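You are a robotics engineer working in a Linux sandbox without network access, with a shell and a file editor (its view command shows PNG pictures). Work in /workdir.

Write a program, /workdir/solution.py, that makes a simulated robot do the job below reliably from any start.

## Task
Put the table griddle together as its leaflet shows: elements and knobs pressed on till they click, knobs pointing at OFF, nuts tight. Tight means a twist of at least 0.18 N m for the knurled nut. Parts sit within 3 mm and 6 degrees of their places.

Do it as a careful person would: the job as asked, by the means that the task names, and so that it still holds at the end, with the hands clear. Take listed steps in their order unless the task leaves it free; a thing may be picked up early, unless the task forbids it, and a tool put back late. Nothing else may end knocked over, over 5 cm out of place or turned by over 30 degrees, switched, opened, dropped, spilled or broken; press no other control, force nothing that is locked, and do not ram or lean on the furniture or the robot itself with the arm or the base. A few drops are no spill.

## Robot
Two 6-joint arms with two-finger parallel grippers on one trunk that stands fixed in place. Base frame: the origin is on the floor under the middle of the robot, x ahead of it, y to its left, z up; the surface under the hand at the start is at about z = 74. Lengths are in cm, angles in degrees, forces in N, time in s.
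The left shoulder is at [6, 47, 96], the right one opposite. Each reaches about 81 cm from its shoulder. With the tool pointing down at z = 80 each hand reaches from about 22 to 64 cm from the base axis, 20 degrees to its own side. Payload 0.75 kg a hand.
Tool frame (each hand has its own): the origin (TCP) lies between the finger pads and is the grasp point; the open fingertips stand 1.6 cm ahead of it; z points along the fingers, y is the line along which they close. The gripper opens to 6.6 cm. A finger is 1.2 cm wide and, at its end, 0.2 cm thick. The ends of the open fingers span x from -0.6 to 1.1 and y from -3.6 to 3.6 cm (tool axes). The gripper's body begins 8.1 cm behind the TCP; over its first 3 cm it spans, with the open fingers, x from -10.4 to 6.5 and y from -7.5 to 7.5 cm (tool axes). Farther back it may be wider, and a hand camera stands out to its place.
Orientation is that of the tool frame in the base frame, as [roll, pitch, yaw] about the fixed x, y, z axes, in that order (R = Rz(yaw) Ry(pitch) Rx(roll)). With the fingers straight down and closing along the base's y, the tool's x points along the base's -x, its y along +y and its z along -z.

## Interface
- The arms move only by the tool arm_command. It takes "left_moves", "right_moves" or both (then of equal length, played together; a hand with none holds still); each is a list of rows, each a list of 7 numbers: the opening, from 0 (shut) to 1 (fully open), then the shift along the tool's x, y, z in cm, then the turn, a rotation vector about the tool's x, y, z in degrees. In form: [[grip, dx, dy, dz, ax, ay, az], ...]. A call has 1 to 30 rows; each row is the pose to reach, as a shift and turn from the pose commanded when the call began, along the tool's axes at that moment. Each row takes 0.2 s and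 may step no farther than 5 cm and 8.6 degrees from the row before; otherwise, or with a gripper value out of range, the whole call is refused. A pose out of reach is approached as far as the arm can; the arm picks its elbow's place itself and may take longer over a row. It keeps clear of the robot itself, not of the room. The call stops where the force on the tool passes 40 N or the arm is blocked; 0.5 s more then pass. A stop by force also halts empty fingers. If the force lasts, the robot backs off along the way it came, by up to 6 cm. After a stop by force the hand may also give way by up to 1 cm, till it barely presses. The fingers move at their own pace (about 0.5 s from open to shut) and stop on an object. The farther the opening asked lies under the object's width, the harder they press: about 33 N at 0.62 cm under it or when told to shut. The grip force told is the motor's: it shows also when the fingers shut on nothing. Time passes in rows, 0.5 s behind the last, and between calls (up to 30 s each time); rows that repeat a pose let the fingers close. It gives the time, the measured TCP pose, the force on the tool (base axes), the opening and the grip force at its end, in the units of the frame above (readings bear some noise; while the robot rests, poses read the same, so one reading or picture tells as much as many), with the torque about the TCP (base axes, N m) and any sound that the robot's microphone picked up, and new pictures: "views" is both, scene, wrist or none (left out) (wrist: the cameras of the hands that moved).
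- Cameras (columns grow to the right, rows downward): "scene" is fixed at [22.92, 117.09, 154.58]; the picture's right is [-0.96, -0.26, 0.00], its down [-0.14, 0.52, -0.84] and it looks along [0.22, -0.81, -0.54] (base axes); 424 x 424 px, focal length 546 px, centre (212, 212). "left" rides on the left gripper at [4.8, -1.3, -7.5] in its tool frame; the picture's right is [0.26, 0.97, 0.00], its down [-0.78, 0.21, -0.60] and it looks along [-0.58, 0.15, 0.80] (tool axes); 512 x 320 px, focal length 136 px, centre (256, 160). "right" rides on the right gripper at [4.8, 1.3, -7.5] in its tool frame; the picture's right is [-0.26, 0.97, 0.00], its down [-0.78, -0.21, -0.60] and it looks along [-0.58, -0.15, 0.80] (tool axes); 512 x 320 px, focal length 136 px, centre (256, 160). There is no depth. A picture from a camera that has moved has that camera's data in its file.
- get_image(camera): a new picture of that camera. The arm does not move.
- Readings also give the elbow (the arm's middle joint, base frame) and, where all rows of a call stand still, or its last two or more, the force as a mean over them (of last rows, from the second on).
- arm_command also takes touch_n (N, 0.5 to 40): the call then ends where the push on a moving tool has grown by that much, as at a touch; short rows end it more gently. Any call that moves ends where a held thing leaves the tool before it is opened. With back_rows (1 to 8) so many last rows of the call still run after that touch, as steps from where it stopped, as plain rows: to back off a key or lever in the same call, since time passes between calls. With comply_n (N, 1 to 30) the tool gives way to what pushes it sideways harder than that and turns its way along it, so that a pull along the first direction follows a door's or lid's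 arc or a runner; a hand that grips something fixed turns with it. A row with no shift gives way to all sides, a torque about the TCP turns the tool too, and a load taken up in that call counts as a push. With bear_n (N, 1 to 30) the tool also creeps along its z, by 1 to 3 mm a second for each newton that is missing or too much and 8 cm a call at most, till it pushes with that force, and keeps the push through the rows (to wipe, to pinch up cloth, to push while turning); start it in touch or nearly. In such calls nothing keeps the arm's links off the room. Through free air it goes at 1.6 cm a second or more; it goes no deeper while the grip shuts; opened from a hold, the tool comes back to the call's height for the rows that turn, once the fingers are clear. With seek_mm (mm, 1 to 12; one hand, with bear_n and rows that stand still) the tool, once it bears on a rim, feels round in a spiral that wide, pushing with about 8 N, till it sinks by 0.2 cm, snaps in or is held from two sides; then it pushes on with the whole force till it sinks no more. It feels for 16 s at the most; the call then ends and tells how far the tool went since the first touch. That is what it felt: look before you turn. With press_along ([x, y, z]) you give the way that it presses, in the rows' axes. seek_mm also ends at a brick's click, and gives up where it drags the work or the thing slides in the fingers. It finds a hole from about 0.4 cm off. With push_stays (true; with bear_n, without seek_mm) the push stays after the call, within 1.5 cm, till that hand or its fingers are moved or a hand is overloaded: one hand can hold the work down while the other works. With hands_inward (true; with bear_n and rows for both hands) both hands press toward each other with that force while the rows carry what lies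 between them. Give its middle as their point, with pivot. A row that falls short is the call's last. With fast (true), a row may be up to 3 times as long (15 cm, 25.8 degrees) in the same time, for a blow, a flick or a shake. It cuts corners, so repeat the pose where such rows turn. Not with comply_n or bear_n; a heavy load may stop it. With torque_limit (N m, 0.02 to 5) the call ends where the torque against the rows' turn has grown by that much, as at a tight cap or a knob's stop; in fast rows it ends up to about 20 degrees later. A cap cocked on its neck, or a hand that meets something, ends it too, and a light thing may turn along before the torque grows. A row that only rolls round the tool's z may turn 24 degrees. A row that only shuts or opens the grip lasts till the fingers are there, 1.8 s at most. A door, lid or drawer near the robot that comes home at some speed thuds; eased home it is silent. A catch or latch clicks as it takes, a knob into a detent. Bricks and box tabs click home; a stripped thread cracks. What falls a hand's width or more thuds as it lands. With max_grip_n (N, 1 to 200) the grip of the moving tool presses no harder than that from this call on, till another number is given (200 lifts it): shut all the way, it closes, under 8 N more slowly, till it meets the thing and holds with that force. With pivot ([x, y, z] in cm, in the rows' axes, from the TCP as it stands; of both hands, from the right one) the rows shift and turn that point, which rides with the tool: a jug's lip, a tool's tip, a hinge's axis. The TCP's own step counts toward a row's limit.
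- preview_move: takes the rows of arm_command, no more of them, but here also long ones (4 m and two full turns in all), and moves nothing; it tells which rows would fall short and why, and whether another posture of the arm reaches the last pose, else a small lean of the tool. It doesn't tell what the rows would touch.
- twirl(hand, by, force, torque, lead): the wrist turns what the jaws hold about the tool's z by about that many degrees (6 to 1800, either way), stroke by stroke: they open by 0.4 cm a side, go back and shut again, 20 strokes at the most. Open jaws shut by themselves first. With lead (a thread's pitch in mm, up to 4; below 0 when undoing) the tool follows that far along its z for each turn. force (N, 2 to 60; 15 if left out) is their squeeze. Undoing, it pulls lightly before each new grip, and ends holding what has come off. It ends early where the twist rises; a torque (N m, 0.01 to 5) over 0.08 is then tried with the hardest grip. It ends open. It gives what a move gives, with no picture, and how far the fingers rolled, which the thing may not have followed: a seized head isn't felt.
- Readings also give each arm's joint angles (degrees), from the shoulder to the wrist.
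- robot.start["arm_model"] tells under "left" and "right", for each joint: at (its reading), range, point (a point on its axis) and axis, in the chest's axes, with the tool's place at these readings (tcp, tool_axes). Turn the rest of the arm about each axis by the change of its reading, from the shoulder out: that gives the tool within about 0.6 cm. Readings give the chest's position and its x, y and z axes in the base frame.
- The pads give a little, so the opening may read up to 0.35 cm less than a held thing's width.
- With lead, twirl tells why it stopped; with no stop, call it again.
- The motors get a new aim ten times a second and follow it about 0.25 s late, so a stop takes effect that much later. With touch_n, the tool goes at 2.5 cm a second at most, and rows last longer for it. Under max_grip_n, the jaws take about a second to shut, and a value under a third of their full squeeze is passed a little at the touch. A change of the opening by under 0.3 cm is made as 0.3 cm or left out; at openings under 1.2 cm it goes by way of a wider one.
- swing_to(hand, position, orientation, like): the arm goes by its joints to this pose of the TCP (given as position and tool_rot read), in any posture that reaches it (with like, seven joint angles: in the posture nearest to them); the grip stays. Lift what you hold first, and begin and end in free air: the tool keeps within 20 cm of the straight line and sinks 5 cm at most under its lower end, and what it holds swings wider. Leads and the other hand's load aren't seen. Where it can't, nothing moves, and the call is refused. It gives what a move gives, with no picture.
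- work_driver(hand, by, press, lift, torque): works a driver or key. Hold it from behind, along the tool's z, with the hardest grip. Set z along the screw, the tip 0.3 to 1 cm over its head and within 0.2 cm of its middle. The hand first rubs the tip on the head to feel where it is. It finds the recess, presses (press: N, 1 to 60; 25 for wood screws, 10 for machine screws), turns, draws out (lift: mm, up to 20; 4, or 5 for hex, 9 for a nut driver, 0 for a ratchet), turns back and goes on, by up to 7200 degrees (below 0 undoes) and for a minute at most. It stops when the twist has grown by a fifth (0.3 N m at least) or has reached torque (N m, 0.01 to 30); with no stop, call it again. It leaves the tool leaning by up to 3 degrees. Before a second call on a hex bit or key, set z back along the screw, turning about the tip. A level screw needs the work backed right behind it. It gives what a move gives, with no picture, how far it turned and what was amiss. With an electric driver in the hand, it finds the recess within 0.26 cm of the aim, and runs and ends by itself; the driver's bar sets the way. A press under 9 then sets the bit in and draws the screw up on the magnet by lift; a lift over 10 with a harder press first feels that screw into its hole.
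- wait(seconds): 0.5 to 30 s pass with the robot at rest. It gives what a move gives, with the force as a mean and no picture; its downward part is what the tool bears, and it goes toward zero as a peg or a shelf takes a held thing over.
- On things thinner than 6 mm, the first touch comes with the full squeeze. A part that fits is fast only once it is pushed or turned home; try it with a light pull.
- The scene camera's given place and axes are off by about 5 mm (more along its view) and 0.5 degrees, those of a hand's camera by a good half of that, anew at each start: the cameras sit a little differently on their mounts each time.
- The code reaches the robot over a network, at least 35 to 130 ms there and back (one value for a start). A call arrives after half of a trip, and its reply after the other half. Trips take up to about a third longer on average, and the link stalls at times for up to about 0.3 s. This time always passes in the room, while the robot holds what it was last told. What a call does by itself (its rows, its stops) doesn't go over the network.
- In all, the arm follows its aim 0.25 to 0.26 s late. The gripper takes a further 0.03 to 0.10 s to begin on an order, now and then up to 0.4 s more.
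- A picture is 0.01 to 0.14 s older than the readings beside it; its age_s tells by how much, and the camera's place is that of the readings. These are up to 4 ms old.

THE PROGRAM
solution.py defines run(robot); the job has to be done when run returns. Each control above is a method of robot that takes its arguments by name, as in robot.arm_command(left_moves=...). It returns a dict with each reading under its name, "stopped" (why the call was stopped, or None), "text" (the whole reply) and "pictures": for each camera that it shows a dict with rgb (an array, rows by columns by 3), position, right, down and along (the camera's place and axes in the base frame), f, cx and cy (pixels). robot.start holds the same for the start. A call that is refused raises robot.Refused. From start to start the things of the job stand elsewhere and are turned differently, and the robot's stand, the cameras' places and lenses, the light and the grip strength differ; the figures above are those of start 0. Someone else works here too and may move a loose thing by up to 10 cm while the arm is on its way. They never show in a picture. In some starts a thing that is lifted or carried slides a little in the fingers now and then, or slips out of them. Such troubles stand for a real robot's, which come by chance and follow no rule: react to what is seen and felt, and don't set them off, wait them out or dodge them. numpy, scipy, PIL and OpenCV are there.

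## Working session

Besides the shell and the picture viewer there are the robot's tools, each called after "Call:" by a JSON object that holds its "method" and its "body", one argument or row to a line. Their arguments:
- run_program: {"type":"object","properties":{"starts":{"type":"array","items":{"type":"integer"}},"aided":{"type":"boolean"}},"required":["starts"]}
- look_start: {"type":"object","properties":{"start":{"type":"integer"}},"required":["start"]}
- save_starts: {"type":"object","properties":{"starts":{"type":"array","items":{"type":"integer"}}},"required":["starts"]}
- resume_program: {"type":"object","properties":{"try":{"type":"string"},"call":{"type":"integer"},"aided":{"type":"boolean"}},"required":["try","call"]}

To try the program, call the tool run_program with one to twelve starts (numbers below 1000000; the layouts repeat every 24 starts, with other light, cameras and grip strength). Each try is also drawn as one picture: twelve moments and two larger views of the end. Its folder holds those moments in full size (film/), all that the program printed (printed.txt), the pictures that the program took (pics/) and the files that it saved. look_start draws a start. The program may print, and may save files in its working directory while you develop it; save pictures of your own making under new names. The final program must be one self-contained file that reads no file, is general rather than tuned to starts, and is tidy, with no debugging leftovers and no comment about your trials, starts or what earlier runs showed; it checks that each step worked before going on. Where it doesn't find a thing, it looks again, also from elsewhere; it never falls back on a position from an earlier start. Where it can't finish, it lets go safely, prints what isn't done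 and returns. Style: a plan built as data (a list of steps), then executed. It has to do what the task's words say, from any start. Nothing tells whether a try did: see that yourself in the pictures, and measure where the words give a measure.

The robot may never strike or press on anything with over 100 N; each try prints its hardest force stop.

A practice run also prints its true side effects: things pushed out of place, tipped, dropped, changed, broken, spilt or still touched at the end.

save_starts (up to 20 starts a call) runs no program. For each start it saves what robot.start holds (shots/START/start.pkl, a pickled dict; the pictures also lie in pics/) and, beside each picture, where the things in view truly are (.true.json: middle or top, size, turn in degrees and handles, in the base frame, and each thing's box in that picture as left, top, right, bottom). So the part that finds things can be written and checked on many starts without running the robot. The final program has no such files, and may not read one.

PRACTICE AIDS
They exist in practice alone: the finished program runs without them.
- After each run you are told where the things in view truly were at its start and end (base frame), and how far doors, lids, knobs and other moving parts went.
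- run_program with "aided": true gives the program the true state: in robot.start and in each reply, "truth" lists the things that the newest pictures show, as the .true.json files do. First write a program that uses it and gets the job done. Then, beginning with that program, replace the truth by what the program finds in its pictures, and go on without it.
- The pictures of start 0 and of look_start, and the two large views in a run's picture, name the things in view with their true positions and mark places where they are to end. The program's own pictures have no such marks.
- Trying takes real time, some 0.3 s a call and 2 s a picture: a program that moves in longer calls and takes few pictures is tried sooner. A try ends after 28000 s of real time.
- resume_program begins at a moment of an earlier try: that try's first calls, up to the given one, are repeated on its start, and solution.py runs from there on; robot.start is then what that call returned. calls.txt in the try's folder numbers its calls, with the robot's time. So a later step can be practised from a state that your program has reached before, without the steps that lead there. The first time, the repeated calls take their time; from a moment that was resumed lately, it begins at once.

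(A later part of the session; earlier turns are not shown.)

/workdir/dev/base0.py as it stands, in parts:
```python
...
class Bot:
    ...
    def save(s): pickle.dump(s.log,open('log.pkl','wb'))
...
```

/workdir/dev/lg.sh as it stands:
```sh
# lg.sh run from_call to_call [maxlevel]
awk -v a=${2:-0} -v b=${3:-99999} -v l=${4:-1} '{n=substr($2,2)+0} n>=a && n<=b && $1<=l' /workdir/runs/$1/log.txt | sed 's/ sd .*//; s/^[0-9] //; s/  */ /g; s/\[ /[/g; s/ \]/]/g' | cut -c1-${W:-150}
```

```bash
cd /workdir/dev; cat src/i_planner.py src/k_skills.py
```

```text
# --------------------------------------------------------------------------------------
# Choosing arms, grips and places. Costs are infinite where something can't be done.
# --------------------------------------------------------------------------------------

SKEWS = (0, -14, 14, -28, 28, -42, 42, -55, 55)
HOP_COST, SLIDE_COST = 5.0, 5.0


@dataclass
class Choice:
    """A way to take a thing: straight to its goal, or first to a spot on the way."""
    cost: float = np.inf
    arm: Arm = None
    grip: Grip = None
    spot: np.ndarray = None


def reach_costs(arm, tools):
    farther = tools.copy()
    farther[..., :3, 3] += 0.4 * unit((tools[..., :3, 3] - SHOULDERS[arm.hand]) * LEVEL)
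    joints = arm.joints_at(farther)
    margin = np.minimum(joint_margin(joints), arm.margin(raised(tools, 5)))
    margin[tools[..., 2, 2] > -0.55] = 0
    near = (margin > 0) & (tools[..., 0, 3] - 12 * tools[..., 0, 2] < 32)
    margin[near] = np.minimum(margin[near], 12 * (trunk_gap(arm.hand, joints[near]) - 0.9))
    cost = 4 * np.exp(-np.abs(margin) / 5) + (joints[..., 5] / 220) ** 2
    for pose in arm.mishaps:
        cost += 3 * (np.abs((tools - pose) * (5, 5, 5, 0.5)).max(axis=(-1, -2)) < 1)
    return np.where(margin > 0, cost, np.inf)


def crowding(relief, tools, opening, give):
    """How much the fingers are hemmed in. Give is how deep they may seem to reach into something."""
    inside, near, close = (relief.depth(tools, finger_points(opening), margin) for margin in (-0.25, 0.25, 1.0))
    blocked = (inside > give) | (relief.depth(tools, BODY_POINTS, 1.0) > -0.5)
    return np.where(blocked, np.inf, 4 * np.clip(near, 0, 2) + np.clip(close, 0, 2))


def grip_costs(arm, poses, grips, relief=None, seated=False):
    """What each grip costs with the thing at each pose. At a seat, the fingers hardly open."""
    tools = np.asarray(poses)[:, None] @ np.array([grip.pose for grip in grips])
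    costs = reach_costs(arm, tools)
    openings = np.array([grip.width + 0.2 if seated else grip.opening for grip in grips])
    for opening in set(openings) if relief else ():
        chosen = np.isfinite(costs) & (openings == opening)
        costs[chosen] += crowding(relief, tools[chosen], opening, 0.3 * seated) * (0.15 if seated else 1.0)
    return costs


class Goal:
    """Where a thing is to go, and what each arm's grips cost there."""

    def __init__(self, arms, kind, pose, relief, yaws=None):
        self.relief, self.options = relief, {}
        grips = [grip for grip in kind.grips() if kind.fixing != "screw" or grip.pose[2, 2] < -0.999]
        self.poses = np.array([raised(pose, kind.drop(grips[0].pose)) @ turn(z=yaw) for yaw in yaws or kind.yaws()])
        upright = len(grips)
        if kind.fixing != "screw":
            grips += [grip for posture in range(len(kind.toppled)) for grip in kind.grips(posture=posture + 1)]
        for arm in arms:
            costs = grip_costs(arm, self.poses, grips, relief, True).min(axis=0)
            costs += [grip.cost + 6 * (k >= upright) for k, grip in enumerate(grips)]
            best = [k for rank, k in enumerate(np.argsort(costs))
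                    if np.isfinite(costs[k]) and (rank < 40 or k >= upright)]
            if best:
                self.options[arm] = [grips[k] for k in best], costs[best]

    def from_poses(self, poses, relief):
        """The best choice for taking the thing here from each of some poses."""
        choices = [Choice()] * len(poses)
        for arm, (grips, there) in self.options.items():
            for k, costs in enumerate(grip_costs(arm, poses, grips, relief) + there):
                if costs.min() < choices[k].cost:
                    choices[k] = Choice(costs.min(), arm, grips[costs.argmin()])
        return choices


def free_spots(world, thing, relief, posture):
    """Poses at which a thing can be set down: on the table, or on the flat plate once it is in."""
    rng = np.random.default_rng(0)
    outline = carry(posture, thing.kind.shape.samples[::2, :3]) * LEVEL
    spots = np.array([flat_pose(x, y, TABLE, rng.uniform(0, 360))
                      for x in np.arange(23, 72, 1.2) for y in np.arange(-56, 56, 1.2)])
    spots = spots[world.in_work_area(carry(spots, outline), 1.8).all(axis=1)
                  & (relief.depth(spots, outline, 2.25) < 0.05)]
    flat, ribbed = (world.named(name)[0] for name in ("flat plate", "ribbed plate"))
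    if flat.seat is not None:
        upper = np.array([flat.pose @ flat_pose(x, y, DECK - LEDGE, rng.uniform(0, 360))
                          for x in np.arange(-5, 5.1, 0.25) for y in np.arange(-3, 4.1, 0.7)])
        spots = np.concatenate([spots, upper[~ribbed.covers(carry(upper, outline), 0).any(axis=1)
                                             & (relief.depth(upper, outline, 1.0) < 0.5)]])
    return spots @ posture


def cramped_grips(thing):
    """Grips for a thing that has come to lie where room is short: narrow, shallow, or across its slant."""
    grips = [Grip(shift(*higher * thing.pose[2, :3]) @ grip.pose, grip.width, grip.cost + 8 + 10 * higher, TIGHT)
             for grip in thing.kind.grips(posture=thing.lie) for higher in (0, 0.25) if thing.home is not None]
    rolls = range(-36, 37, 12) if thing.posture is None else (0,)
    return [grip.skewed(np.cross(grip.pose[:3, 1], thing.kind.postures()[thing.lie][2, :3]), roll, abs(roll) / 80)
            for grip in grips for roll in rolls]


def easiest_grips(arms, world, thing, poses):
    """What the easiest of all grips costs with a thing at each of some poses."""
    grips, relief = thing.kind.grips(SKEWS, thing.lie) + cramped_grips(thing), world.surroundings(thing)
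    costs = np.array([grip_costs(arm, poses, grips, relief) for arm in arms]) + [grip.cost for grip in grips]
    return costs.min(axis=(0, 2))


def choose_hop(arms, world, thing, goal, ghosts=()):
    """The best way to set a thing down where it is easier to take on. Ghosts keep places free."""
    present = world.surroundings(thing)
    future = Relief([other for other in world.things if other is not thing] + list(ghosts))
    grips, best = thing.kind.grips(SKEWS, thing.lie) + cramped_grips(thing), Choice()
    places = np.concatenate([free_spots(world, thing, future, thing.kind.postures()[k]) for k in {0, thing.lie}])
    for arm in arms if grips else ():
        here = grip_costs(arm, [thing.pose], grips, present)[0] + [grip.cost for grip in grips]
        usable = [k for k in np.argsort(here) if here[k] < here.min() + 8]
        usable = usable[:10] + usable[10::len(usable) // 40 + 1]
        spots = places
        for relief in (None, future) if usable and len(spots) else ():
            onward = np.array([choice.cost for choice in goal.from_poses(spots, relief)])
            apart = np.linalg.norm(spots[:, :2, 3] - goal.poses[0, :2, 3], axis=1)
            way = np.linalg.norm(spots[:, :2, 3] - thing.pose[:2, 3], axis=1)
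            onward = np.minimum(onward, 30 + 0.3 * apart) + 0.015 * (way + apart)
            costs = grip_costs(arm, spots, [grips[k].square() for k in usable], relief)
            costs += here[usable] + onward[:, None]
            spot, grip = np.unravel_index(costs.argmin(), costs.shape)
            if relief and costs.min() + HOP_COST < best.cost:
                best = Choice(costs.min() + HOP_COST, arm, grips[usable[grip]], spots[spot])
            spots = spots[np.argsort(costs.min(axis=1))[:60]]
    return best


def slide_path(start, end, step=2.5):
    """Poses of the base on its way over the table; its ends move by a step at most."""
    swing, way = wrap(yaw_of(end) - yaw_of(start)), (end - start)[:2, 3]
    count = int((norm(way) + abs(swing) * RAD * 14) / step) + 1
    return [flat_pose(*(start[:2, 3] + part * way), start[2, 3], yaw_of(start) + part * swing)
            for part in np.linspace(0, 1, count + 1)[1:]]


def in_the_way(world, end):
    """The things that the base would hit, or leave no room to grip, on its way to a pose."""
    backs = np.array([inverse(pose) for pose in slide_path(world.base.pose, end, 4)])
    body = np.array([(14.1, 9.85, 0), (17.55, 4.75, MIDDLE)])
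    found = []
    for thing in world.things[1:]:
        if thing.seat is not None or norm((thing.pose - end)[:2, 3]) > 42:
            continue
        checks = [(carry(backs @ thing.pose, thing.kind.shape.samples[::4, :3]), 1.2)]
        for x, y, _, yaw, width, _ in thing.kind.bites[:1] if thing.home is None else ():
            fingers = np.outer((-0.5, 0.5), (0, width if thing.kind.period else 0, 0))
            checks.append((carry(backs[-1] @ thing.pose @ flat_pose(x, y, 0, yaw), fingers), 2.9))
        if any(((np.abs(points[..., :1]) < body[:, 0] + margin)
                & (np.abs(points[..., 1:2] - body[:, 2]) < body[:, 1] + margin)).any() for points, margin in checks):
            found.append(thing)
    return found


@cache
def stands(facing):
    """A grid of poses for the base, near the robot."""
    return np.array([flat_pose(x, y, TABLE, 90 * facing + yaw) for x in np.arange(33, 52, 1.2)
                     for y in np.arange(-12, 9, 1.5) for yaw in range(-30, 31, 5)])


@dataclass(eq=False)
class Seat:
    """Where a part belongs, in the base's frame."""
    name: str
    pose: np.ndarray

    @cache
    def grips(self):
        """The easy grips for which there is room at the seat."""
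        kind, base = KINDS[self.name], Thing("base", shift(50, 0, TABLE))
        grips = [grip for grip in kind.grips() if grip.cost < (0.01 if kind.fixing == "screw" else 3.5)]
        tools = np.array([raised(base.pose @ self.pose @ grip.pose, kind.drop(grip.pose)) for grip in grips])
        room = np.isfinite(crowding(Relief([base]), tools, grips[0].width + 0.2, 0.3))
        return list(itertools.compress(grips, room))[::1 if kind.period else 3]

    def reach(self, arm, poses):
        """What it costs an arm to get here, with the base at each of some poses."""
        return (grip_costs(arm, poses @ self.pose, self.grips()) + [grip.cost for grip in self.grips()]).min(axis=1)

    @cache
    def reach_at_stands(self, arm, facing):
        return self.reach(arm, stands(facing))

    def costs(self, arms, world, facing):
        """What it costs to bring a part here with the base where it is, and at each of the stands."""
        by_arm = []
        for arm in arms:
            away = min(norm((thing.pose[:3, 3] - SHOULDERS[arm.hand])[:2]) for thing in world.loose(self.name))
            by_arm.append(np.r_[self.reach(arm, world.base.pose[None]), self.reach_at_stands(arm, facing)]
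                          + (away > 68) * KINDS[self.name].bulk * HOP_COST)
        return np.minimum(np.min(by_arm, axis=0), 200)


def work_poses(arms, world, stages):
    """Where the base could stand for the first stage, and where for the last: the best first, no two alike."""
    facing = np.sign(world.base.pose[1, 0])
    poses = np.r_[[world.base.pose], stands(facing)]
    usable = np.r_[True, world.in_work_area(carry(poses[1:], CORNERS), 0.5).all(axis=1)]
    poses = poses[usable]
    costs, *earlier = (sum(seat.costs(arms, world, facing)[usable] for seat in seats) for seats in stages[::-1])
    last = costs.argmin()
    for slides, more in enumerate(earlier, 1):
        costs = more + np.minimum(costs, costs.min() + SLIDE_COST * slides)
    costs[1:] += SLIDE_COST
    waiting, given = [(costs[0], 0, [])], []
    for k in 1 + np.argsort(costs[1:]):
        while waiting and waiting[0][0] <= costs[k]:
            _, best, bulky = heapq.heappop(waiting)
            ends = carry(poses[best], CORNERS)
            if not any(bulky == other and np.abs(ends - there).max() < 4 for there, other in given):
                given.append((ends, bulky))
                note(1, "work pose", poses[best][:2, 3], yaw_of(poses[best]), _, costs[best], costs.min(), costs[0])  #D
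                yield poses[best], poses[last if stages[1:] else best]
        things = in_the_way(world, poses[k])
        heapq.heappush(waiting, (costs[k] + sum(0.6 * thing.kind.bulk ** 2 for thing in things), k,
                                 [thing for thing in things if thing.kind.bulk > 2]))
# --------------------------------------------------------------------------------------
# Handling the things.
# --------------------------------------------------------------------------------------

FINE = spread(0.15, 0.15, 0.12, 0.4, 0.4, 1.5)
ASTRAY = spread(0.4, 0.4, 0.3, 4, 4, 4)
LENGTHWISE = spread(1.5, 0, 0, 0, 0, 0)
PERCHED = LENGTHWISE + spread(0, 0.05, 0.4, 3, 2.5, 0.2)
IN_HAND = spread(0.1, 0.05, 0.08, 0.7, 1.8, 1.0)
SLID = spread(0.55, 0.06, 0.4, 1.0, 8, 1.2)
SWUNG = spread(0.06, 0.03, 0.06, 0.5, 7, 0.5)


class Handler(Surveyor):
    """Picks things up and sets them down."""

    def shows(self, picture, thing, doubt):
        """Whether a picture shows a thing near its pose; if so, the pose is updated from it."""
        fit = self.world.fit(picture, thing, doubt, thing.resting_pose)
        _pose, thing.pose = thing.pose, thing.resting_pose; logfit(self, picture, thing, doubt, fit); thing.pose = _pose  #D
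        seen = fit.quality > (0.38 if thing.kind.bites and fit.surprise < 1.8 else thing.kind.sure - 0.08)
        if seen:
            self.world.put(thing, picture.pose @ fit.pose)
        return seen

    def measure(self, picture, thing, doubt):
        if not self.shows(picture, thing, doubt):
            raise Missing(thing)

    def measure_load(self, arm, picture, knocked=False):
        """Updates how the thing in a hand lies between the fingers; it may have slid, or swung round in a knock."""
        thing, bite = arm.load, inverse(arm.gripped) @ shift(*BITE)
        if arm.width < EMPTY:
            raise Trouble(f"the {thing.name} slipped out of the fingers")
        thing.pose = arm.pose @ arm.gripped
        clamped = np.diag([1, 1, 1, 0.03, 1, 0.03]) if thing.kind.fixing == "slot" else 1
        near, far = (self.world.fit(picture, thing, moved_spread(bite, doubt * clamped)) for doubt in (IN_HAND, SLID))
        for angle in range(-30, 31, 15) if knocked else ():
            pose = thing.pose @ bite @ turn(y=angle) @ inverse(bite)
            far = max(far, self.world.fit(picture, thing, moved_spread(bite, SWUNG), pose), key=lambda fit: fit.quality)
        change = to_twist(inverse(near.pose @ bite) @ far.pose @ bite)
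        limit = 6 if far.quality > near.quality + 0.2 else 3.8
        slid = (far.quality > max(near.quality + (0.05 if knocked else 0.1), thing.kind.sure) and far.surprise < limit
                and change @ np.linalg.solve(IN_HAND, change) > (4 if knocked else 9))
        if far.quality > near.quality + 0.07 - 0.04 * knocked: note(1, "SLID", slid, near.quality, far.quality, far.surprise, change, "knocked" * knocked)  #D
        fit = far if slid else near
        logfit(self, picture, thing, moved_spread(bite, SLID if slid else IN_HAND), fit)  #D
        if fit.quality > thing.kind.sure - 0.12 and fit.surprise < limit:
            arm.held = inverse(arm.pose) @ picture.pose @ fit.pose
< truncated lines 274-314 >
...MPTY:
            self.world.phantoms.append(Thing(thing.name, thing.pose))
        if not -0.27 < arm.width - grip.width < (0.9 if grip.unskewed else 0.45) or arm.width < EMPTY:
            raise Trouble(f"the fingers missed the {thing.name}")
        astray = to_twist(inverse(arm.pose) @ thing.pose @ grip.pose) * (1, 0, 1, 0, 1, 0)
        taken = grip if arm.width > grip.width + 0.15 else grip.square()
        arm.held = arm.gripped = from_twist(astray) @ inverse(taken.pose)
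        arm.load, arm.origin, arm.clicked = thing, arm.pose @ arm.held if up is UP else None, False
        if thing.home is None:
            thing.home = thing.resting_pose
        thing.seat = thing.posture = None
        if up is not UP:
            self.draw_out(arm)
        arm.move(raised(arm.pose, 2.5), speed=4)
        self.measure_load(arm, arm.picture())
        arm.mishaps.pop()

    def let_go(self, arm, slack=1.2):
        """Stops pushing, opens the fingers and lifts them clear."""
        if arm.load:
            arm.load.pose = arm.pose @ arm.held
        arm.relax()
        arm.grip(arm.width + slack)
        arm.load = None
        arm.move(raised(arm.pose, self.lift_needed(arm, arm.pose, arm.opening, 1.5)), speed=6)

    def set_down(self, arm, pose, radius=13):
        """Sets the load down, unless a thing within a radius of the spot has been moved."""
        thing = arm.load
        note(0, "set down", thing.name, pose[:3, 3], yaw_of(pose))  #D
        self.travel(arm, raised(pose, 3.5) @ inverse(arm.held))
        picture = arm.picture()
        self.measure_load(arm, picture)
        for other in self.absent([picture], pose[:3, 3], radius):
            raise Missing(other)
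        arm.land(pose @ inverse(arm.held), arm.held[:3, 3])
        note(1, "landed", (arm.pose @ arm.held - pose)[:3, 3])  #D
        if (arm.pose @ arm.held - pose)[2, 3] > 0.7:
            arm.mishaps.append(pose @ inverse(arm.held))
            raise Occupied(pose[:3, 3])
        self.let_go(arm)
        posture = thing.kind.postures()[thing.lie]
        thing.posture = raised(posture, pose[2, 3] - posture[2, 3] - TABLE)
        arm.grip(OPEN)
        self.measure(arm.picture(), thing, FINE * 4)

    def empty_hands(self, occupied=()):
        """Sets down what the hands hold, where it came from if that can be, and lifts them clear."""
        def is_free(spot):
            return all(norm(spot[:3, 3] - point) > 5 for point in occupied)

        for arm in self.arms:
            if arm.load:
                arm.grip(0)
            if arm.load and arm.width > EMPTY:
                arm.move(raised(arm.pose, 3), speed=4)
                self.world.settle()
                relief = self.world.relief(arm.load)
                posture = arm.load.kind.postures()[arm.load.lie]
                spots = list(filter(is_free, free_spots(self.world, arm.load, relief, posture)))
                if (arm.origin is not None and tilt_of(arm.origin) < 5 and (is_free(arm.origin) or not spots)
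                        and not self.world.base.covers(arm.origin[:3, 3], 0)):
                    spots = [arm.origin]
                costs = grip_costs(arm, spots, [Grip(inverse(arm.held), arm.width)], relief)[:, 0]
                costs += [0.05 * norm((spot - arm.pose)[:3, 3]) for spot in spots]
                self.set_down(arm, spots[costs.argmin()], 0)
            elif arm.load or self.lift_needed(arm, arm.pose, arm.width, 1.0):
                self.draw_out(arm)
                self.let_go(arm)

    def examine(self, guesses):
        """Looks from nearby at some guesses for one spot, as they are and at a slant; returns the best."""
        looks, results = self.close_looks(max(guesses, key=lambda guess: guess.middle[2])), []
        for guess in guesses:
            slanted = Thing(guess.name, guess.pose, posture=None)
            results.append((self.world.judge(looks, guess), guess))
            results.append((self.world.judge_slanted(looks, slanted) - 0.06, slanted))
        note(1, "examine", [(round(float(q), 2), *t.middle.round(1).tolist(), round(tilt_of(t.pose))) for q, t in results])  #D
        for p in looks: keep("fit", n=p.n, name=guesses[0].name, pose=inverse(p.pose) @ max(results, key=lambda r: r[0])[1].pose)  #D
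        return max(results, key=lambda result: result[0])

    def search(self, thing):
        """Looks for a thing around where it was last, and then all over the table."""
        world, point, pictures = self.world, np.r_[thing.pose[:2, 3], TABLE], []
        near, far = self.nearest_first(point)
        on_base = world.base.covers(point, 8) and thing.kind.bites and "plate" not in thing.name
        levels = (0, FLOOR, BRACKET, DECK) if on_base else (0,)
        postures = [raised(posture, level) for level in levels for posture in thing.kind.postures()]
        world.things.remove(thing)
        try:
            for arm, roll in ((None, 0), (near, None), (far, None), (near, 70), (far, 70)):
                views = self.sweep(arm, roll) if arm else [
                    self.view(near, point + max(levels) / 2 * UP, 24, *angles) for angles in ((-50,), (0, 36), (50,))]
                pictures += world.mark_backdrop([picture for picture in views if picture], thing)
                view = TopView(pictures)
                found = [entry for posture in postures if pictures
                         for entry in world.candidates(view, thing.name, 1, posture, True)]
                guesses = [guess for quality, guess in sorted(found, key=lambda entry: -entry[0]) if quality > 0.28]
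                for _ in range(3):
                    nearby = [guess for guess in guesses if norm((guess.middle - guesses[0].middle)[:2]) < 3]
                    guesses = [guess for guess in guesses if guess not in nearby]
                    quality, best = self.examine(nearby) if nearby else (0, None)
                    if quality > thing.kind.sure and world.is_borne(best) and not any(
                            norm(twin.middle - best.middle) < 1.2 for twin in world.named(thing.name)):
                        thing.pose, thing.posture = best.pose, best.posture
                        note(0, "FOUND", thing.name, thing.pose[:3, 3], tilt_of(thing.pose), "slanted" if thing.posture is None else "")  #D
                        return
            raise Impasse(f"the {thing.name} was not found again")
        finally:
            world.things.append(thing)

    def take_aim(self, thing, strokes, yaws, lean):
        """Brings a hand over the easiest of some strokes at a thing; returns the arm and its tool's poses."""
        relief, options = self.world.relief(thing), []
        grips = Kind(None, bites=[(0, 0, 0, yaw, 0, 0) for yaw in yaws], lean=lean).grips()
        for arm, (cost, poses) in itertools.product(self.arms, strokes):
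            costs = grip_costs(arm, poses[[0, -1]], grips, relief, True).sum(axis=0) + [grip.cost for grip in grips]
            options.append((cost + costs.min(), arm, poses @ grips[costs.argmin()].pose))
        cost, arm, poses = min(options, key=lambda option: option[0])
        note(0, "STROKE", thing.name, cost, arm.hand, poses[0, :3, 3], poses[-1, :3, 3], 180 - tilt_of(poses[0]))  #D
        if np.isinf(cost):
            raise Impasse(f"the {thing.name} lies so that the fingers don't get at it")
        back = inverse(thing.pose)
        self.travel(arm, raised(poses[0], 4), 4.5)
        self.measure(arm.picture(), thing, ROUGH)
        arm.opening = 0
        return arm, thing.pose @ back @ poses

    def tip_over(self, thing):
        """Rolls a thing over the edge it stands on, with a fingertip pressed on its top."""
        bearing, arcs = np.arctan2(*thing.pose[1::-1, 2]) / RAD, []
        for way in range(0, 360, 45 if tilt_of(thing.pose) > 135 else 180):
            frame = flat_pose(*thing.middle[:2], 0, bearing + way)
            x, _, z = carry(inverse(frame), thing.points).T
            edge, top = np.array([x.max(), 0, z.min()]), np.array([x[z > z.max() - 0.3].max() - 0.3, 0, z.max()])
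            arcs.append((3 * (way != 180), frame @ [shift(*edge + carry(turn(y=angle), top - edge))
                                                    for angle in range(0, 66, 5)]))
        arm, arc = self.take_aim(thing, arcs, [90], 30)
        ways = (arc - arc[0])[:, :3, 3]
        arm.land(arc[0], BITE)
        arm.bear(3)
        arm.play([arm.aim + arm.steps(BITE, way) + arm.lean(3 * unit(ways[-1] * LEVEL)) for way in ways])
        arm.move(shift(*ways[-1] * LEVEL / 2) @ raised(arm.pose, 4), speed=6)

    def shove(self, thing):
        """Pushes a thing with the shut fingers, so that it turns or slides to where a grip gets at it."""
        relief, points, strokes, results = self.world.surroundings(thing), thing.points, [], []
        for angle, length in itertools.product(range(0, 360, 20), (2, 3.5)):
            frame = flat_pose(*thing.middle[:2], points[:, 2].min() + 0.4, angle)
            x, y, _ = carry(inverse(frame), points).T
            for lever in (0, y.min() + 0.9, y.max() - 0.9) if np.ptp(y) > 4.5 else (0,):
                rear, ahead = x[np.abs(y - lever) < 1.2].min(), length / (1 + lever ** 2 / np.mean(x * x + y * y))
                strokes.append(frame @ [shift(rear - 1.2, lever), shift(rear - 0.4 + length, lever)])
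                swing = turn(z=-lever * ahead / np.mean(x * x + y * y) / RAD)
                results.append(frame @ shift(ahead) @ swing @ inverse(frame))
        results = np.array(results)
        costs = easiest_grips(self.arms, self.world, thing, results @ thing.pose)
        costs[relief.depth(results, points, 0) > relief.depth(np.eye(4), points, 0) + 0.3] = np.inf
        arm, (start, end) = self.take_aim(thing, list(zip(costs, strokes)), range(0, 180, 20), 54)
        arm.approach(start, clear=np.ptp(points[:, 2]))
        arm.move(end, speed=2)
        arm.move(start, raised(start, 4), speed=6)

    def find_again(self, thing):
        """Finds out where a thing is now, and brings it to lie so that it can be gripped."""
        world = self.world
        if thing is world.base:
            world.put(thing, self.find_base(thing.pose[:3, 3]))
            for picture in self.overview(thing.pose[:3, 3]):
                self.measure(picture, thing, ROUGH * 4)
        elif thing.posture is None and world.base.covers(thing.pose[:3, 3], 1):
            if world.judge_slanted(self.close_looks(thing), thing) < thing.kind.sure + 0.04:
                self.search(thing)
            else: note(0, "FOUND at once", thing.name, thing.pose[:3, 3], tilt_of(thing.pose))  #D
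        elif "guard" in thing.name:
            rack = world.named("rack")[0]
            before = inverse(rack.pose)
            self.search(rack)
            for picture in filter(None, [self.side_view(self.nearest_first(rack.middle)[0], rack, 10)]):
                self.shows(picture, rack, ROUGH + LENGTHWISE)
            for other in world.things:
                if "guard" in other.name and other.seat is None:
                    other.pose, other.posture = rack.pose @ before @ other.pose, shift(z=RACK_FLOOR)
        else:
            self.search(thing)
        for _ in range(5):
            world.settle()
            if thing.lie and not thing.kind.grips(posture=thing.lie):
                remedy = self.tip_over
            elif (thing.kind.bites and "guard" not in thing.name
                  and np.isinf(easiest_grips(self.arms, world, thing, [thing.pose])[0])):
                remedy = self.shove
            else:
                return
            with suppress(Missing):
                remedy(thing)
            self.search(thing)

    def review(self, point):
        """Looks over the things around a point, and finds those again that have been moved."""
        for thing in self.absent(self.overview(point), point, 32):
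            self.find_again(thing)

    def persist(self, action, choose):
        """Repeats an action on what is chosen for it, until it reports that it is done."""
        doubtful, occupied = [], []
        for _ in range(12):
            try:
                while doubtful:
                    self.empty_hands(occupied)
                    self.find_again(doubtful[-1])
                    doubtful.pop()
                while occupied:
                    self.review(occupied.pop())
                self.world.settle()
                thing, choice = choose()
                doubtful = [thing]
                if action(thing, choice):
                    return
                doubtful = []
            except Impasse:
                raise
            except Trouble as trouble:
                note(0, "TROUBLE", trouble)  #D
                print("Trying again:", trouble)
                if isinstance(trouble, Missing) and trouble.thing not in doubtful:
                    doubtful.append(trouble.thing)
                if isinstance(trouble, Askew):
                    doubtful = []
                if isinstance(trouble, Occupied):
                    occupied.append(trouble.point)
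        raise Impasse("it did not work in several tries")

    def choose(self, things, goal):
        """Of some things, the one to take to a goal, and how. Bulky ones near the robot go first."""
        things = [thing for thing in things if thing.posture is None] or things
        options = [(thing, goal.from_poses([thing.pose], self.world.surroundings(thing))[0]) for thing in things]
        least = min([costs[0] for _, costs in goal.options.values()], default=np.inf)
        if min(choice.cost for _, choice in options) > least + HOP_COST and "guard" not in things[0].name:
            options += [(thing, choose_hop(self.arms, self.world, thing, goal)) for thing in things]
        note(1, "choose", least, [(round(float(c.cost), 1), c.arm and c.arm.hand) for _, c in options])  #D
        thing, choice = min(options, key=lambda pair: pair[1].cost + 0.03 * pair[0].kind.bulk * pair[0].pose[0, 3])
        if not choice.arm or not goal.options:
            raise Impasse(f"no grip takes the {thing.name} to its place")
        return thing, choice

    def hop(self, thing, choice):
        self.pick(thing, choice.arm, choice.grip)
        self.set_down(choice.arm, choice.spot)
        return True

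    def bring(self, things, make_goal, finish):
        """Takes one of some things to a goal, by way of other spots where it must."""
        def action(thing, choice):
            if choice.spot is not None:
                return not self.hop(thing, choice)
            self.pick(thing, choice.arm, choice.grip)
            goal = make_goal()
            twin = grip_costs(choice.arm, goal.poses, [choice.grip], goal.relief, True).argmin()
            choice.arm.mishaps.append(goal.poses[twin] @ choice.grip.pose)
            finish(choice.arm, turn(z=thing.kind.yaws()[twin]))
            choice.arm.mishaps.pop()
            return True
        self.persist(action, lambda: self.choose(things, make_goal()))
```

```bash
cd /workdir/dev; cat src/m_plan.py; cat lib.py; cat t13.py; W=170 sh lg.sh 050_start145 860 1000 2 | cut -c1-200 | tail -90
```

```text
# --------------------------------------------------------------------------------------
# The plan: the leaflet's steps in their order, each part with its seat in the base's frame.
# --------------------------------------------------------------------------------------


def make_plan(base):
    """The steps of the job. Between its stages the base may be drawn to where room has come free."""
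    left, right = sides = np.sign(base.pose[1, 0]) * np.array([1, -1])
    stages = [
        [Seat("ceramic rest", shift(side * BAY, -1.59, FLOOR)) for side in sides]
        + [Seat("heating element", shift(right * BAY, 5.155, SOCKET))],
        [Seat("heating element", shift(left * BAY, 5.155, SOCKET))],
        [Seat("ribbed plate", shift(-6.33, MIDDLE, LEDGE)), Seat("flat plate", shift(6.33, MIDDLE, LEDGE))]
        + [Seat("lock pin", shift(side * 6.32, 7.56, 4.1)) for side in sides]
        + [Seat("side handle", shift(side * STUD, MIDDLE, BRACKET)) for side in sides]
        + [Seat("knurled nut", shift(side * STUD, MIDDLE, DECK)) for side in sides]
        + [Seat("short guard", flat_pose(side * 13.355, MIDDLE, GROOVE, 90)) for side in sides]
        + [Seat("long guard", shift(0, 9.105, GROOVE)), Seat("grease cup", shift(9.99, -7.045, WELL))]
        + [Seat("knob", shift(x, y, 5.95)) for x, y in SPINDLES]]
    plan = []
    for k, seats in enumerate(stages):
        plan.append(("draw the base within reach", Fitter.draw_base, (stages[k:],)))
        plan += [(f"fit a {seat.name}", Fitter.fit, (seat.name, seat.pose)) for seat in seats]
    return plan + [("push the base back", Fitter.return_base, ()),
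                   ("put the pin block back", Fitter.return_block, ())]


def run(robot):
    robot = Rec(robot)  #D
    if "RESUME" in globals(): Fitter.__init__ = Fitter.survey = lambda *a: None  #D
    fitter = Fitter(robot)
    plan = [("the whole job", None, ())]
    fitter, done = resume(robot, RESUME) if "RESUME" in globals() else (fitter, 1)  #D
    try:
        fitter.survey()
        plan = make_plan(fitter.world.base)
        del plan[:done - 1]  #D
        while plan:
            checkpoint(fitter, 25 - len(plan))  #D
            if 25 - len(plan) == globals().get("LAST"): return  #D
            _, action, arguments = plan[0]
            action = bench_step(action)  #D
            action(fitter, *arguments)
            plan.pop(0)
        note(0, "== all done, cpu", _time.process_time())  #D
    except Exception as trouble:
        if not isinstance(trouble, Trouble): note(0, "STOPPED by a bug", _tb.format_exc())  #D
        print(f"Stopped, because {trouble}. Not done:", "; ".join(step[0] for step in plan))
        note(0, "STOPPED", trouble)  #D
        with suppress(Trouble, robot.Refused):
            fitter.empty_hands()
    for arm in fitter.arms:
        with suppress(Trouble, robot.Refused):
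            if arm.load:
                fitter.let_go(arm)
            fitter.park(arm)
import os,glob
os.environ['OMP_NUM_THREADS']=os.environ['OPENBLAS_NUM_THREADS']='1'
for _f in sorted(glob.glob('/workdir/dev/src/[a-y]_*.py')): exec(compile(open(_f).read(),_f,'exec'))
exec(open("/workdir/dev/rec.py").read())
from data import *
import time
np.set_printoptions(precision=2,suppress=True,linewidth=170)
def draw(pic,items,scale=3,crop=None,gamma=.8):
    im=cv2.resize((255*np.minimum(pic.rgb/255,1)**gamma).astype(np.uint8),None,fx=scale,fy=scale,interpolation=cv2.INTER_CUBIC)
    for it in items:
        o=Outline(pic,*it)
        for p,t in zip(o.pixels,o.tones):
            x,y=(p*scale-.5).astype(int); im[y:y+2,x:x+2]=(0,255,0) if t==0 else (255,0,0) if t<0 else (0,128,255)
    if crop is not None: x0,y0,x1,y1=[int(max(0,c)*scale) for c in crop]; im=im[y0:y1,x0:x1]
    return im
class Replay:
    """moves return the readings that went with the next recorded picture"""
    def __init__(s,run):
        L=calls(run);fix=lambda r:dict(r,pictures={c:dec(p) for c,p in r.get('pictures',{}).items()})
        s.start=fix(L[0][2]);s.seq=[];last=s.start;s._n=0;s.fix=fix
        for n,k,r in L[1:]:
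            if n=='get_image': s.seq.append((last,r))
            elif 'clock' in r: last=r
    def get_image(s,camera): r=s.seq.pop(0)[1];s._n=r.get('n',0);return s.fix(r)
    def arm_command(s,**k): return s.seq[0][0]
    swing_to=arm_command
def topmap(world,extra=(),sc=5):
    im=np.full((75*sc,120*sc,3),40,np.uint8);P=lambda p:np.c_[(60-p[:,1])*sc,(90-p[:,0])*sc].astype(np.int32)
    cv2.polylines(im,[P(carry(world.corner,[(60,0,0),(0,0,0),(0,-120,0)]))],0,(255,255,255))
    for s in SHOULDERS.values():
        for r in (58,68): cv2.circle(im,tuple(P(s[None])[0].tolist()),r*sc,(70,70,120))
    for t,c in [(t,(200,200,0)) for t in world.things]+[(t,(0,160,255)) for t in extra]:
        for h in t.kind.shape.hulls(): cv2.polylines(im,[cv2.convexHull(P(carry(t.pose,h)))],1,c)
    return im
view=None
def getw(st):
    w=restore(f'/workdir/dev/w/{st}.pkl');return w[0] if isinstance(w,tuple) else w
def pics(run,F,ns):
    """pictures of a run as the program had them"""
    out={}
    for n,k,r in calls(run):
        if n.startswith('data'):continue
        if n!='get_image': last=r;continue
        if r['n'] not in ns: continue
        c,pic=list(r['pictures'].items())[0];arm=F.arms[c=='right'];arm.read(last);pic=Picture(dec(pic))
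        pic.hand,pic.joints,pic.n=c,arm.joints,r['n'];pic.pose=arm.known.camera(arm.joints);pic.covered=finger_mask(pic,arm.known.mount,arm.width);out[r['n']]=pic
    return out
from lib import *
import lib
F,_,n0=restore('/workdir/runs/043_start112/state_3.pkl');W=F.world;W.settle()
t=max(W.loose('ceramic rest'),key=lambda t:t.pose[1,3])
def stop(*a): raise Trouble('x')
F.travel=stop
for p in [(74.27,-24.43,97),(69,-21,97),(76,-22,97),(78,-24,40),(72,-10,120),(70,-2,120),(72,0,120),(68,0,90)]:
    t.pose=flat_pose(p[0],p[1],TABLE,p[2]);t0=time.time();print(p,easiest_grips(F.arms,W,t,[t.pose]),round(time.time()-t0,2))
    try: F.shove(t)
    except Trouble as e: print(e,round(time.time()-t0,2))
import resource;print(resource.getrusage(0).ru_maxrss/1e3)
[866 1634s] press 16 [48.99 -8.24 82.25] [8.1 -9.6 17.1]
[867 1635s] SAID arm_command ['heard: snap']
[867 1635s] press 21 [49. -8.24 82.15] [-0.2 -1.1 21.3]
[872 1640s] measure base q 0.87 share 0.1 surprise 0.38 [-0. 0.01 -0.1 -0.19 -0.25 0.03]
[872 1640s] CHECK knob seated 0.85 astray 0.85 share 0.99 [-0.08 -0. 0.04] [-0.47 0.52 1.21] True
[872 1640s] == step 23 cpu 98.78
[872 1640s] hold right 0.99 [-14.4 -10.15 4.47] 12.0
[875 1650s] measure base q 0.73 share 0.18 surprise 0.6 [-0.07 0.01 0.09 -0.01 -0.14 -0.12]
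[875 1650s] measure base q 0.65 share 0.14 surprise 1.24 [0.03 -0.07 0.18 -0.01 0.34 -0.12]
[879 1660s] slide 17 [-0.01 0.18 -0.08 -7.5 -4.9 -0. 18. 14. -2.]
[880 1662s] slide 16 [-0.15 0.2 -0.1 -7.4 -4.8 0. 19. 16. -1.]
[881 1663s] slide 15 [-0.25 0.34 -0.11 -7.4 -4.9 0. 19. 15. -2.]
[882 1664s] slide 14 [-0.39 0.37 -0.12 -7.4 -4.9 0. 20. 14. -1.]
[883 1666s] slide 13 [-0.41 0.61 -0.15 -7.6 -5. 0. 20. 12. -2.]
[884 1667s] slide 12 [-0.55 0.58 -0.14 -7.6 -5. 0. 22. 15. -1.]
[885 1668s] slide 11 [-0.54 0.78 -0.16 -7.8 -5.1 0. 20. 13. -0.]
[886 1670s] slide 10 [-0.63 0.86 -0.19 -7.9 -5.2 0. 21. 13. 0.]
[887 1671s] slide 9 [-0.64 1.01 -0.18 -8. -5.2 0.1 22. 13. -0.]
[888 1672s] slide 8 [-0.84 1.01 -0.2 -7.9 -5.2 0. 22. 13. -0.]
[889 1674s] slide 7 [-0.91 1.13 -0.21 -8.2 -5.3 0. 21. 12. -1.]
[890 1675s] slide 6 [-0.85 1.33 -0.23 -8.4 -5.5 0. 20. 13. -1.]
[891 1677s] slide 5 [-1.12 1.23 -0.21 -8.3 -5.5 0. 20. 11. 0.]
[892 1678s] slide 4 [-1.1 1.39 -0.23 -8.7 -5.7 0.2 21. 12. 1.]
[893 1679s] slide 3 [-1.16 1.45 -0.26 -9. -5.9 0.3 23. 11. 0.]
[894 1681s] slide 2 [-1.15 1.59 -0.26 -9.2 -6.1 0.3 18. 8. 1.]
[895 1682s] slide 1 [-1.2 1.67 -0.27 -9.4 -6.1 0.7 21. 10. 1.]
[900 1691s] measure base q 0.63 share 0.18 surprise 0.84 [-0.45 0.24 0.11 -0.11 -0.11 2.71]
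[900 1691s] base moved [34.54 -6.09 74.11] 95.71
[900 1691s] hold left 1.04 [14.4 10.15 4.52] 18.0
[900 1691s] hold right 0.07 [-14.4 10.15 4.35] 0.0
[903 1696s] measure base q 0.76 share 0.07 surprise 0.54 [0.04 0.06 0.05 0.15 -0.11 -0.02]
[903 1696s] measure base q 0.78 share 0.09 surprise 0.79 [-0.04 0.02 -0.02 -0.25 -0.19 -0.33]
[905 1703s] measure base q 0.77 share 0.08 surprise 0.84 [0.06 -0. 0.02 0.34 0.02 -0.02]
[909 1713s] slide 37 [0.41 0.07 -0.04 9.5 0.1 0. -16. 8. 3.] [0.05 0.02 -0.15 8.1 4.3 0. -17. -16. 9.]
[910 1714s] slide 36 [-0.27 -0.13 -0.06 10.2 0.3 1. -15. 8. 1.] [-0.26 -0.23 -0.32 8.2 4.3 2.6 -13. -11. -1.]
[911 1715s] slide 34 [0.12 0.09 -0.11 9.7 -0.1 1.3 -17. 11. 2.] [0.44 -0.04 -0.34 7.7 4. 2.4 -21. -16. 9.]
[912 1717s] slide 33 [-0.15 0.02 -0.17 10. -0.1 1.7 -14. 7. 1.] [0.45 -0.17 -0.43 8.4 4.1 5. -21. -14. 7.]
[913 1718s] slide 32 [-0.73 0.05 -0.39 9.9 -0.4 2. -14. 8. 0.] [-0.47 -0.27 -0.57 9.1 4.1 7.3 -16. -11. 3.]
[914 1720s] slide 30 [-0.18 0.43 -0.53 8.7 -0.6 2. -11. 5. 1.] [-0.02 0.09 -0.57 8.2 4. 8.1 -17. -15. 3.]
[915 1721s] slide 29 [-0.07 0.51 -0.59 8.5 -0.1 2.4 -10. 2. 3.] [0.18 0.13 -0.57 8. 4.5 9. -24. -20. 9.]
[916 1722s] slide 29 [-0.22 0.43 -0.67 9.3 0.7 3.3 -12. 3. 1.] [-0. 0.06 -0.59 7. 4.7 11.6 -19. -18. 6.]
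[917 1724s] slide 28 [-0.17 0.45 -0.73 9.1 1.1 3.5 -14. 6. 2.] [0.15 0.06 -0.62 6.8 5.1 12. -20. -18. 4.]
[918 1725s] slide 27 [-0.27 0.46 -0.82 8.9 1.5 4.2 -13. 4. 4.] [0.04 0. -0.65 7. 5.6 12. -20. -19. 3.]
[919 1727s] slide 26 [-0.27 0.44 -0.93 8.6 1.9 5.3 -12. 4. 5.] [-0.01 -0.03 -0.64 6.9 6.1 12. -20. -19. 0.]
[920 1728s] slide 25 [-0.26 0.46 -0.98 8.2 2.2 6.8 -13. 6. 7.] [-0.01 -0.06 -0.66 6.7 6.5 12. -21. -21. 4.]
[921 1730s] slide 24 [-0.08 0.47 -1.01 8.2 2.7 8.9 -13. 2. 4.] [0.14 -0.02 -0.64 6.2 6.7 12. -22. -23. 4.]
[922 1731s] slide 24 [-0.16 0.4 -1.05 9. 3.3 10.2 -15. 4. 4.] [0.11 -0.06 -0.63 5.1 6.8 12. -19. -20. 4.]
[923 1733s] slide 23 [-0.16 0.37 -1.14 8.9 3.6 11.5 -14. 4. 2.] [0.19 -0.12 -0.69 5.1 7.1 12. -15. -15. -4.]
[924 1734s] slide 22 [-0.03 0.4 -1.14 8.8 3.8 12. -12. -1. 8.] [0.38 -0.12 -0.69 5.3 7.4 10.9 -23. -23. 8.]
[925 1735s] slide 22 [-0.12 0.35 -1.16 9.9 4.3 12. -13. -0. 7.] [0.36 -0.14 -0.7 4.4 7.3 12. -19. -20. 3.]
[926 1737s] slide 21 [-0.24 0.27 -1.2 9.9 4.4 12. -14. 3. 6.] [0.29 -0.25 -0.7 4.8 7.5 12. -19. -20. 3.]
[927 1738s] slide 20 [-0.24 0.3 -1.24 9.6 4.4 12. -18. 7. 9.] [0.33 -0.24 -0.68 5.2 7.6 12. -21. -22. 4.]
[928 1739s] slide 19 [-0.12 0.36 -1.3 9.7 4.4 12. -20. 6. 11.] [0.42 -0.16 -0.66 5.2 7.7 12. -22. -23. 3.]
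[929 1741s] slide 18 [-0.26 0.32 -1.31 10.3 4.7 12. -17. 3. 10.] [0.25 -0.27 -0.7 4.8 7.7 12. -19. -21. 1.]
[930 1742s] slide 17 [-0.17 0.38 -1.29 10. 4.7 12. -18. 6. 11.] [0.3 -0.21 -0.71 5.1 7.8 12. -20. -21. 2.]
[931 1744s] slide 16 [-0.26 0.41 -1.31 10. 4.8 12. -17. 5. 11.] [0.13 -0.19 -0.71 5.4 8. 12. -19. -22. -1.]
[932 1745s] slide 15 [-0.29 0.41 -1.34 9.7 4.9 12. -18. 4. 12.] [0.06 -0.2 -0.73 5.4 8.2 11.6 -18. -20. 1.]
[933 1746s] slide 14 [-0.22 0.43 -1.33 9.4 5.1 12. -17. 3. 12.] [0.04 -0.25 -0.73 5.3 8.5 11.8 -22. -21. 1.]
[934 1748s] slide 13 [-0.11 0.42 -1.39 9.6 5.4 12. -19. 4. 12.] [0.17 -0.24 -0.73 4.7 8.5 12. -20. -22. 2.]
[935 1749s] slide 12 [-0.04 0.43 -1.41 9.8 5.6 12. -20. 3. 13.] [0.25 -0.2 -0.72 4.4 8.5 12. -20. -23. 0.]
[936 1750s] slide 11 [-0.13 0.36 -1.37 10.4 5.9 12. -18. 1. 13.] [0.17 -0.3 -0.73 4. 8.6 12. -21. -22. 2.]
[937 1752s] slide 10 [-0.25 0.37 -1.38 10.7 6.1 12. -22. 5. 14.] [0.15 -0.29 -0.77 3.6 8.5 12. -19. -19. -1.]
[938 1753s] slide 9 [-0.24 0.38 -1.38 10.5 6.1 12. -22. 5. 14.] [0.15 -0.3 -0.75 3.7 8.6 11.6 -18. -20. 1.]
[939 1754s] slide 8 [-0.19 0.41 -1.41 10.2 6.1 12. -22. 4. 14.] [0.24 -0.28 -0.78 3.7 8.7 11.8 -20. -23. -0.]
[940 1756s] slide 7 [-0.19 0.37 -1.45 10.4 6.3 12. -22. 6. 15.] [0.31 -0.28 -0.77 3.6 8.8 11.7 -19. -20. -0.]
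[941 1757s] slide 6 [-0.26 0.42 -1.45 10.3 6.3 12. -22. 6. 16.] [0.3 -0.22 -0.79 3.9 8.9 11.6 -19. -22. -1.]
[942 1758s] slide 5 [-0.64 0.1 -1.48 10. 6.4 12. -20. 6. 14.] [0.27 -0.54 -0.8 4.2 9.2 11.3 -20. -20. -2.]
[943 1760s] slide 4 [-0.46 0.2 -1.49 9.1 5.8 12. -16. 1. 14.] [0.55 -0.41 -0.81 4.5 9. 10.6 -25. -24. 2.]
[944 1761s] slide 4 [-0.75 0.12 -1.49 10. 5.9 12. -16. 1. 14.] [0.55 -0.41 -0.81 3.2 8.4 11.3 -23. -23. 4.]
[945 1763s] slide 4 [-0.92 0.11 -1.48 9.6 5.6 12. -15. 2. 16.] [0.54 -0.41 -0.81 2.9 8.1 12. -22. -23. 2.]
[946 1764s] slide 3 [-0.65 0.2 -1.44 8.8 5.1 12. -18. 4. 15.] [0.72 -0.33 -0.81 2.8 7.9 12. -24. -24. 3.]
[947 1765s] slide 3 [-0.66 0.2 -1.46 9. 5.1 12. -19. 4. 14.] [0.72 -0.33 -0.81 2.2 7.6 12. -25. -24. 2.]
[948 1767s] slide 3 [-0.69 0.19 -1.48 9.4 5.1 12. -18. 3. 14.] [0.71 -0.34 -0.81 1.4 7.2 12. -21. -22. 3.]
[949 1768s] slide 2 [-0.47 0.22 -1.43 8.7 4.7 12. -18. 3. 14.] [0.71 -0.3 -0.82 2. 7.3 12. -22. -23. 2.]
[950 1769s] slide 2 [-0.49 0.23 -1.46 8.8 4.7 12. -19. 5. 14.] [0.7 -0.3 -0.82 2. 7.2 12. -20. -22. 2.]
[951 1771s] slide 1 [-0.52 0.25 -1.46 8.4 4.4 12. -17. 3. 14.] [0.5 -0.34 -0.81 2.7 7.3 12. -22. -22. 1.]
[957 1783s] measure base q 0.52 share 0.14 surprise 2.24 [0.13 1.59 0.08 0.33 -0.51 1.83]
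[957 1783s] base moved [51.87 1.18 74.08] 103.66
[957 1783s] == step 24 cpu 100.8
[957 1783s] choose 0.03 [(0.3, 'right')]
[957 1783s] pick pin block right [39.99 -28.4 74.] lean 0.0 skew None opening 4.06 [28.53 28.23 112.23 -0.11 37.05 114.75]
[959 1786s] measure pin block q 0.76 share 1.0 surprise 0.52 [-0.02 -0.01 0.08 -0.11 -0.09 0.]
[961 1789s] measure pin block q 0.72 share 1.0 surprise 0.76 [-0. 0. 0.07 -0.18 -0.09 0.]
[963 1794s] gripped 2.69 of 2.76 [-0.13 0.02 -0.01 -0.1 -0.19 0.22]
[965 1796s] measure pin block q 0.73 share 0.83 surprise 0.37 [0.01 -0.03 -0. -0.24 -0.08 0.13]
[965 1796s] set down pin block [29.78 -6.71 74.] 0.12
[967 1802s] measure pin block q 0.76 share 0.83 surprise 0.55 [0.01 -0.04 -0.03 -0.3 -0.11 0.17]
[972 1808s] landed [0.18 -0.12 0.15]
[977 1813s] measure pin block q 0.76 share 1.0 surprise 0.83 [0.04 -0. 0.17 0.28 -0.2 0.01]
[977 1813s] == all done, cpu 101.84
```

```bash
cd /workdir/dev; cat show.py | head -40; ls /workdir/runs/050_start145/ /workdir/runs/050_start145/film | head -60; grep -n get_image /workdir/runs/050_start145/calls.txt | tail -16
```

```text
"""show.py run n1 n2 ... [run2 n...]: pictures with the fits made in them; env C=x0,y0,x1,y1 S=scale N=cols RAW=1"""
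from lib import *
import sys
ims=[];lab=[]
crop=eval(os.environ.get('C','166,50,346,210'));sc=int(os.environ.get('S',3))
for a in sys.argv[1:]:
    if '_' in a: L=calls(a);P={r['n']:r for n,k,r in L if n=='get_image'};continue
    raw=a.endswith('r') or os.environ.get('RAW');n=int(a.rstrip('r'))
    n=min(P,key=lambda m:abs(m-n));pic=Picture(dec(list(P[n]['pictures'].values())[0]))
    fits={k['name']:k['pose'] for nm,k,r in L if nm=='data:fit' and k['n']==n}
    ims.append(draw(pic,[] if raw else [(KINDS[a].shape,b) for a,b in fits.items() if a!='base' or os.environ.get('B')],sc,crop));lab.append(n)
sheet(ims,int(os.environ.get('N',3)),labels=lab)
/workdir/runs/050_start145/:
calls.pkl
calls.txt
film
film.png
log.txt
pics
printed.txt
solution.py
state_1.pkl
state_10.pkl
state_11.pkl
state_12.pkl
state_13.pkl
state_14.pkl
state_15.pkl
state_16.pkl
state_17.pkl
state_18.pkl
state_19.pkl
state_2.pkl
state_20.pkl
state_21.pkl
state_22.pkl
state_23.pkl
state_24.pkl
state_3.pkl
state_4.pkl
state_5.pkl
state_6.pkl
state_7.pkl
state_8.pkl
state_9.pkl

/workdir/runs/050_start145/film:
00_0s.png
01_46s.png
02_84s.png
03_172s.png
04_281s.png
05_402s.png
06_619s.png
07_805s.png
08_995s.png
09_1269s.png
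10_1485s.png
11_1818s.png
852:852 1607.2 s get_image
854:854 1609.6 s get_image
858:858 1616.9 s get_image
861:861 1624.7 s get_image
863:863 1627.5 s get_image
872:872 1639.6 s get_image
875:875 1650.2 s get_image
899:899 1686.6 s get_image
902:902 1695.6 s get_image
903:903 1695.7 s get_image
955:955 1775.4 s get_image
959:959 1786.5 s get_image
961:961 1788.8 s get_image
965:965 1795.7 s get_image
967:967 1802.4 s get_image
977:977 1813.5 s get_image
```

```bash
cd /workdir/dev; RAW=1 C=0,0,512,320 S=1 N=2 python show.py 050_start145 875 899 902 903 955 959; python -c "
from PIL import Image
im=Image.open('/workdir/v/a.png');print(im.size);im.resize((im.width*3//2,im.height*3//2),Image.LANCZOS).save('/workdir/v/a.png')"
```

```text
(1024, 960)
```

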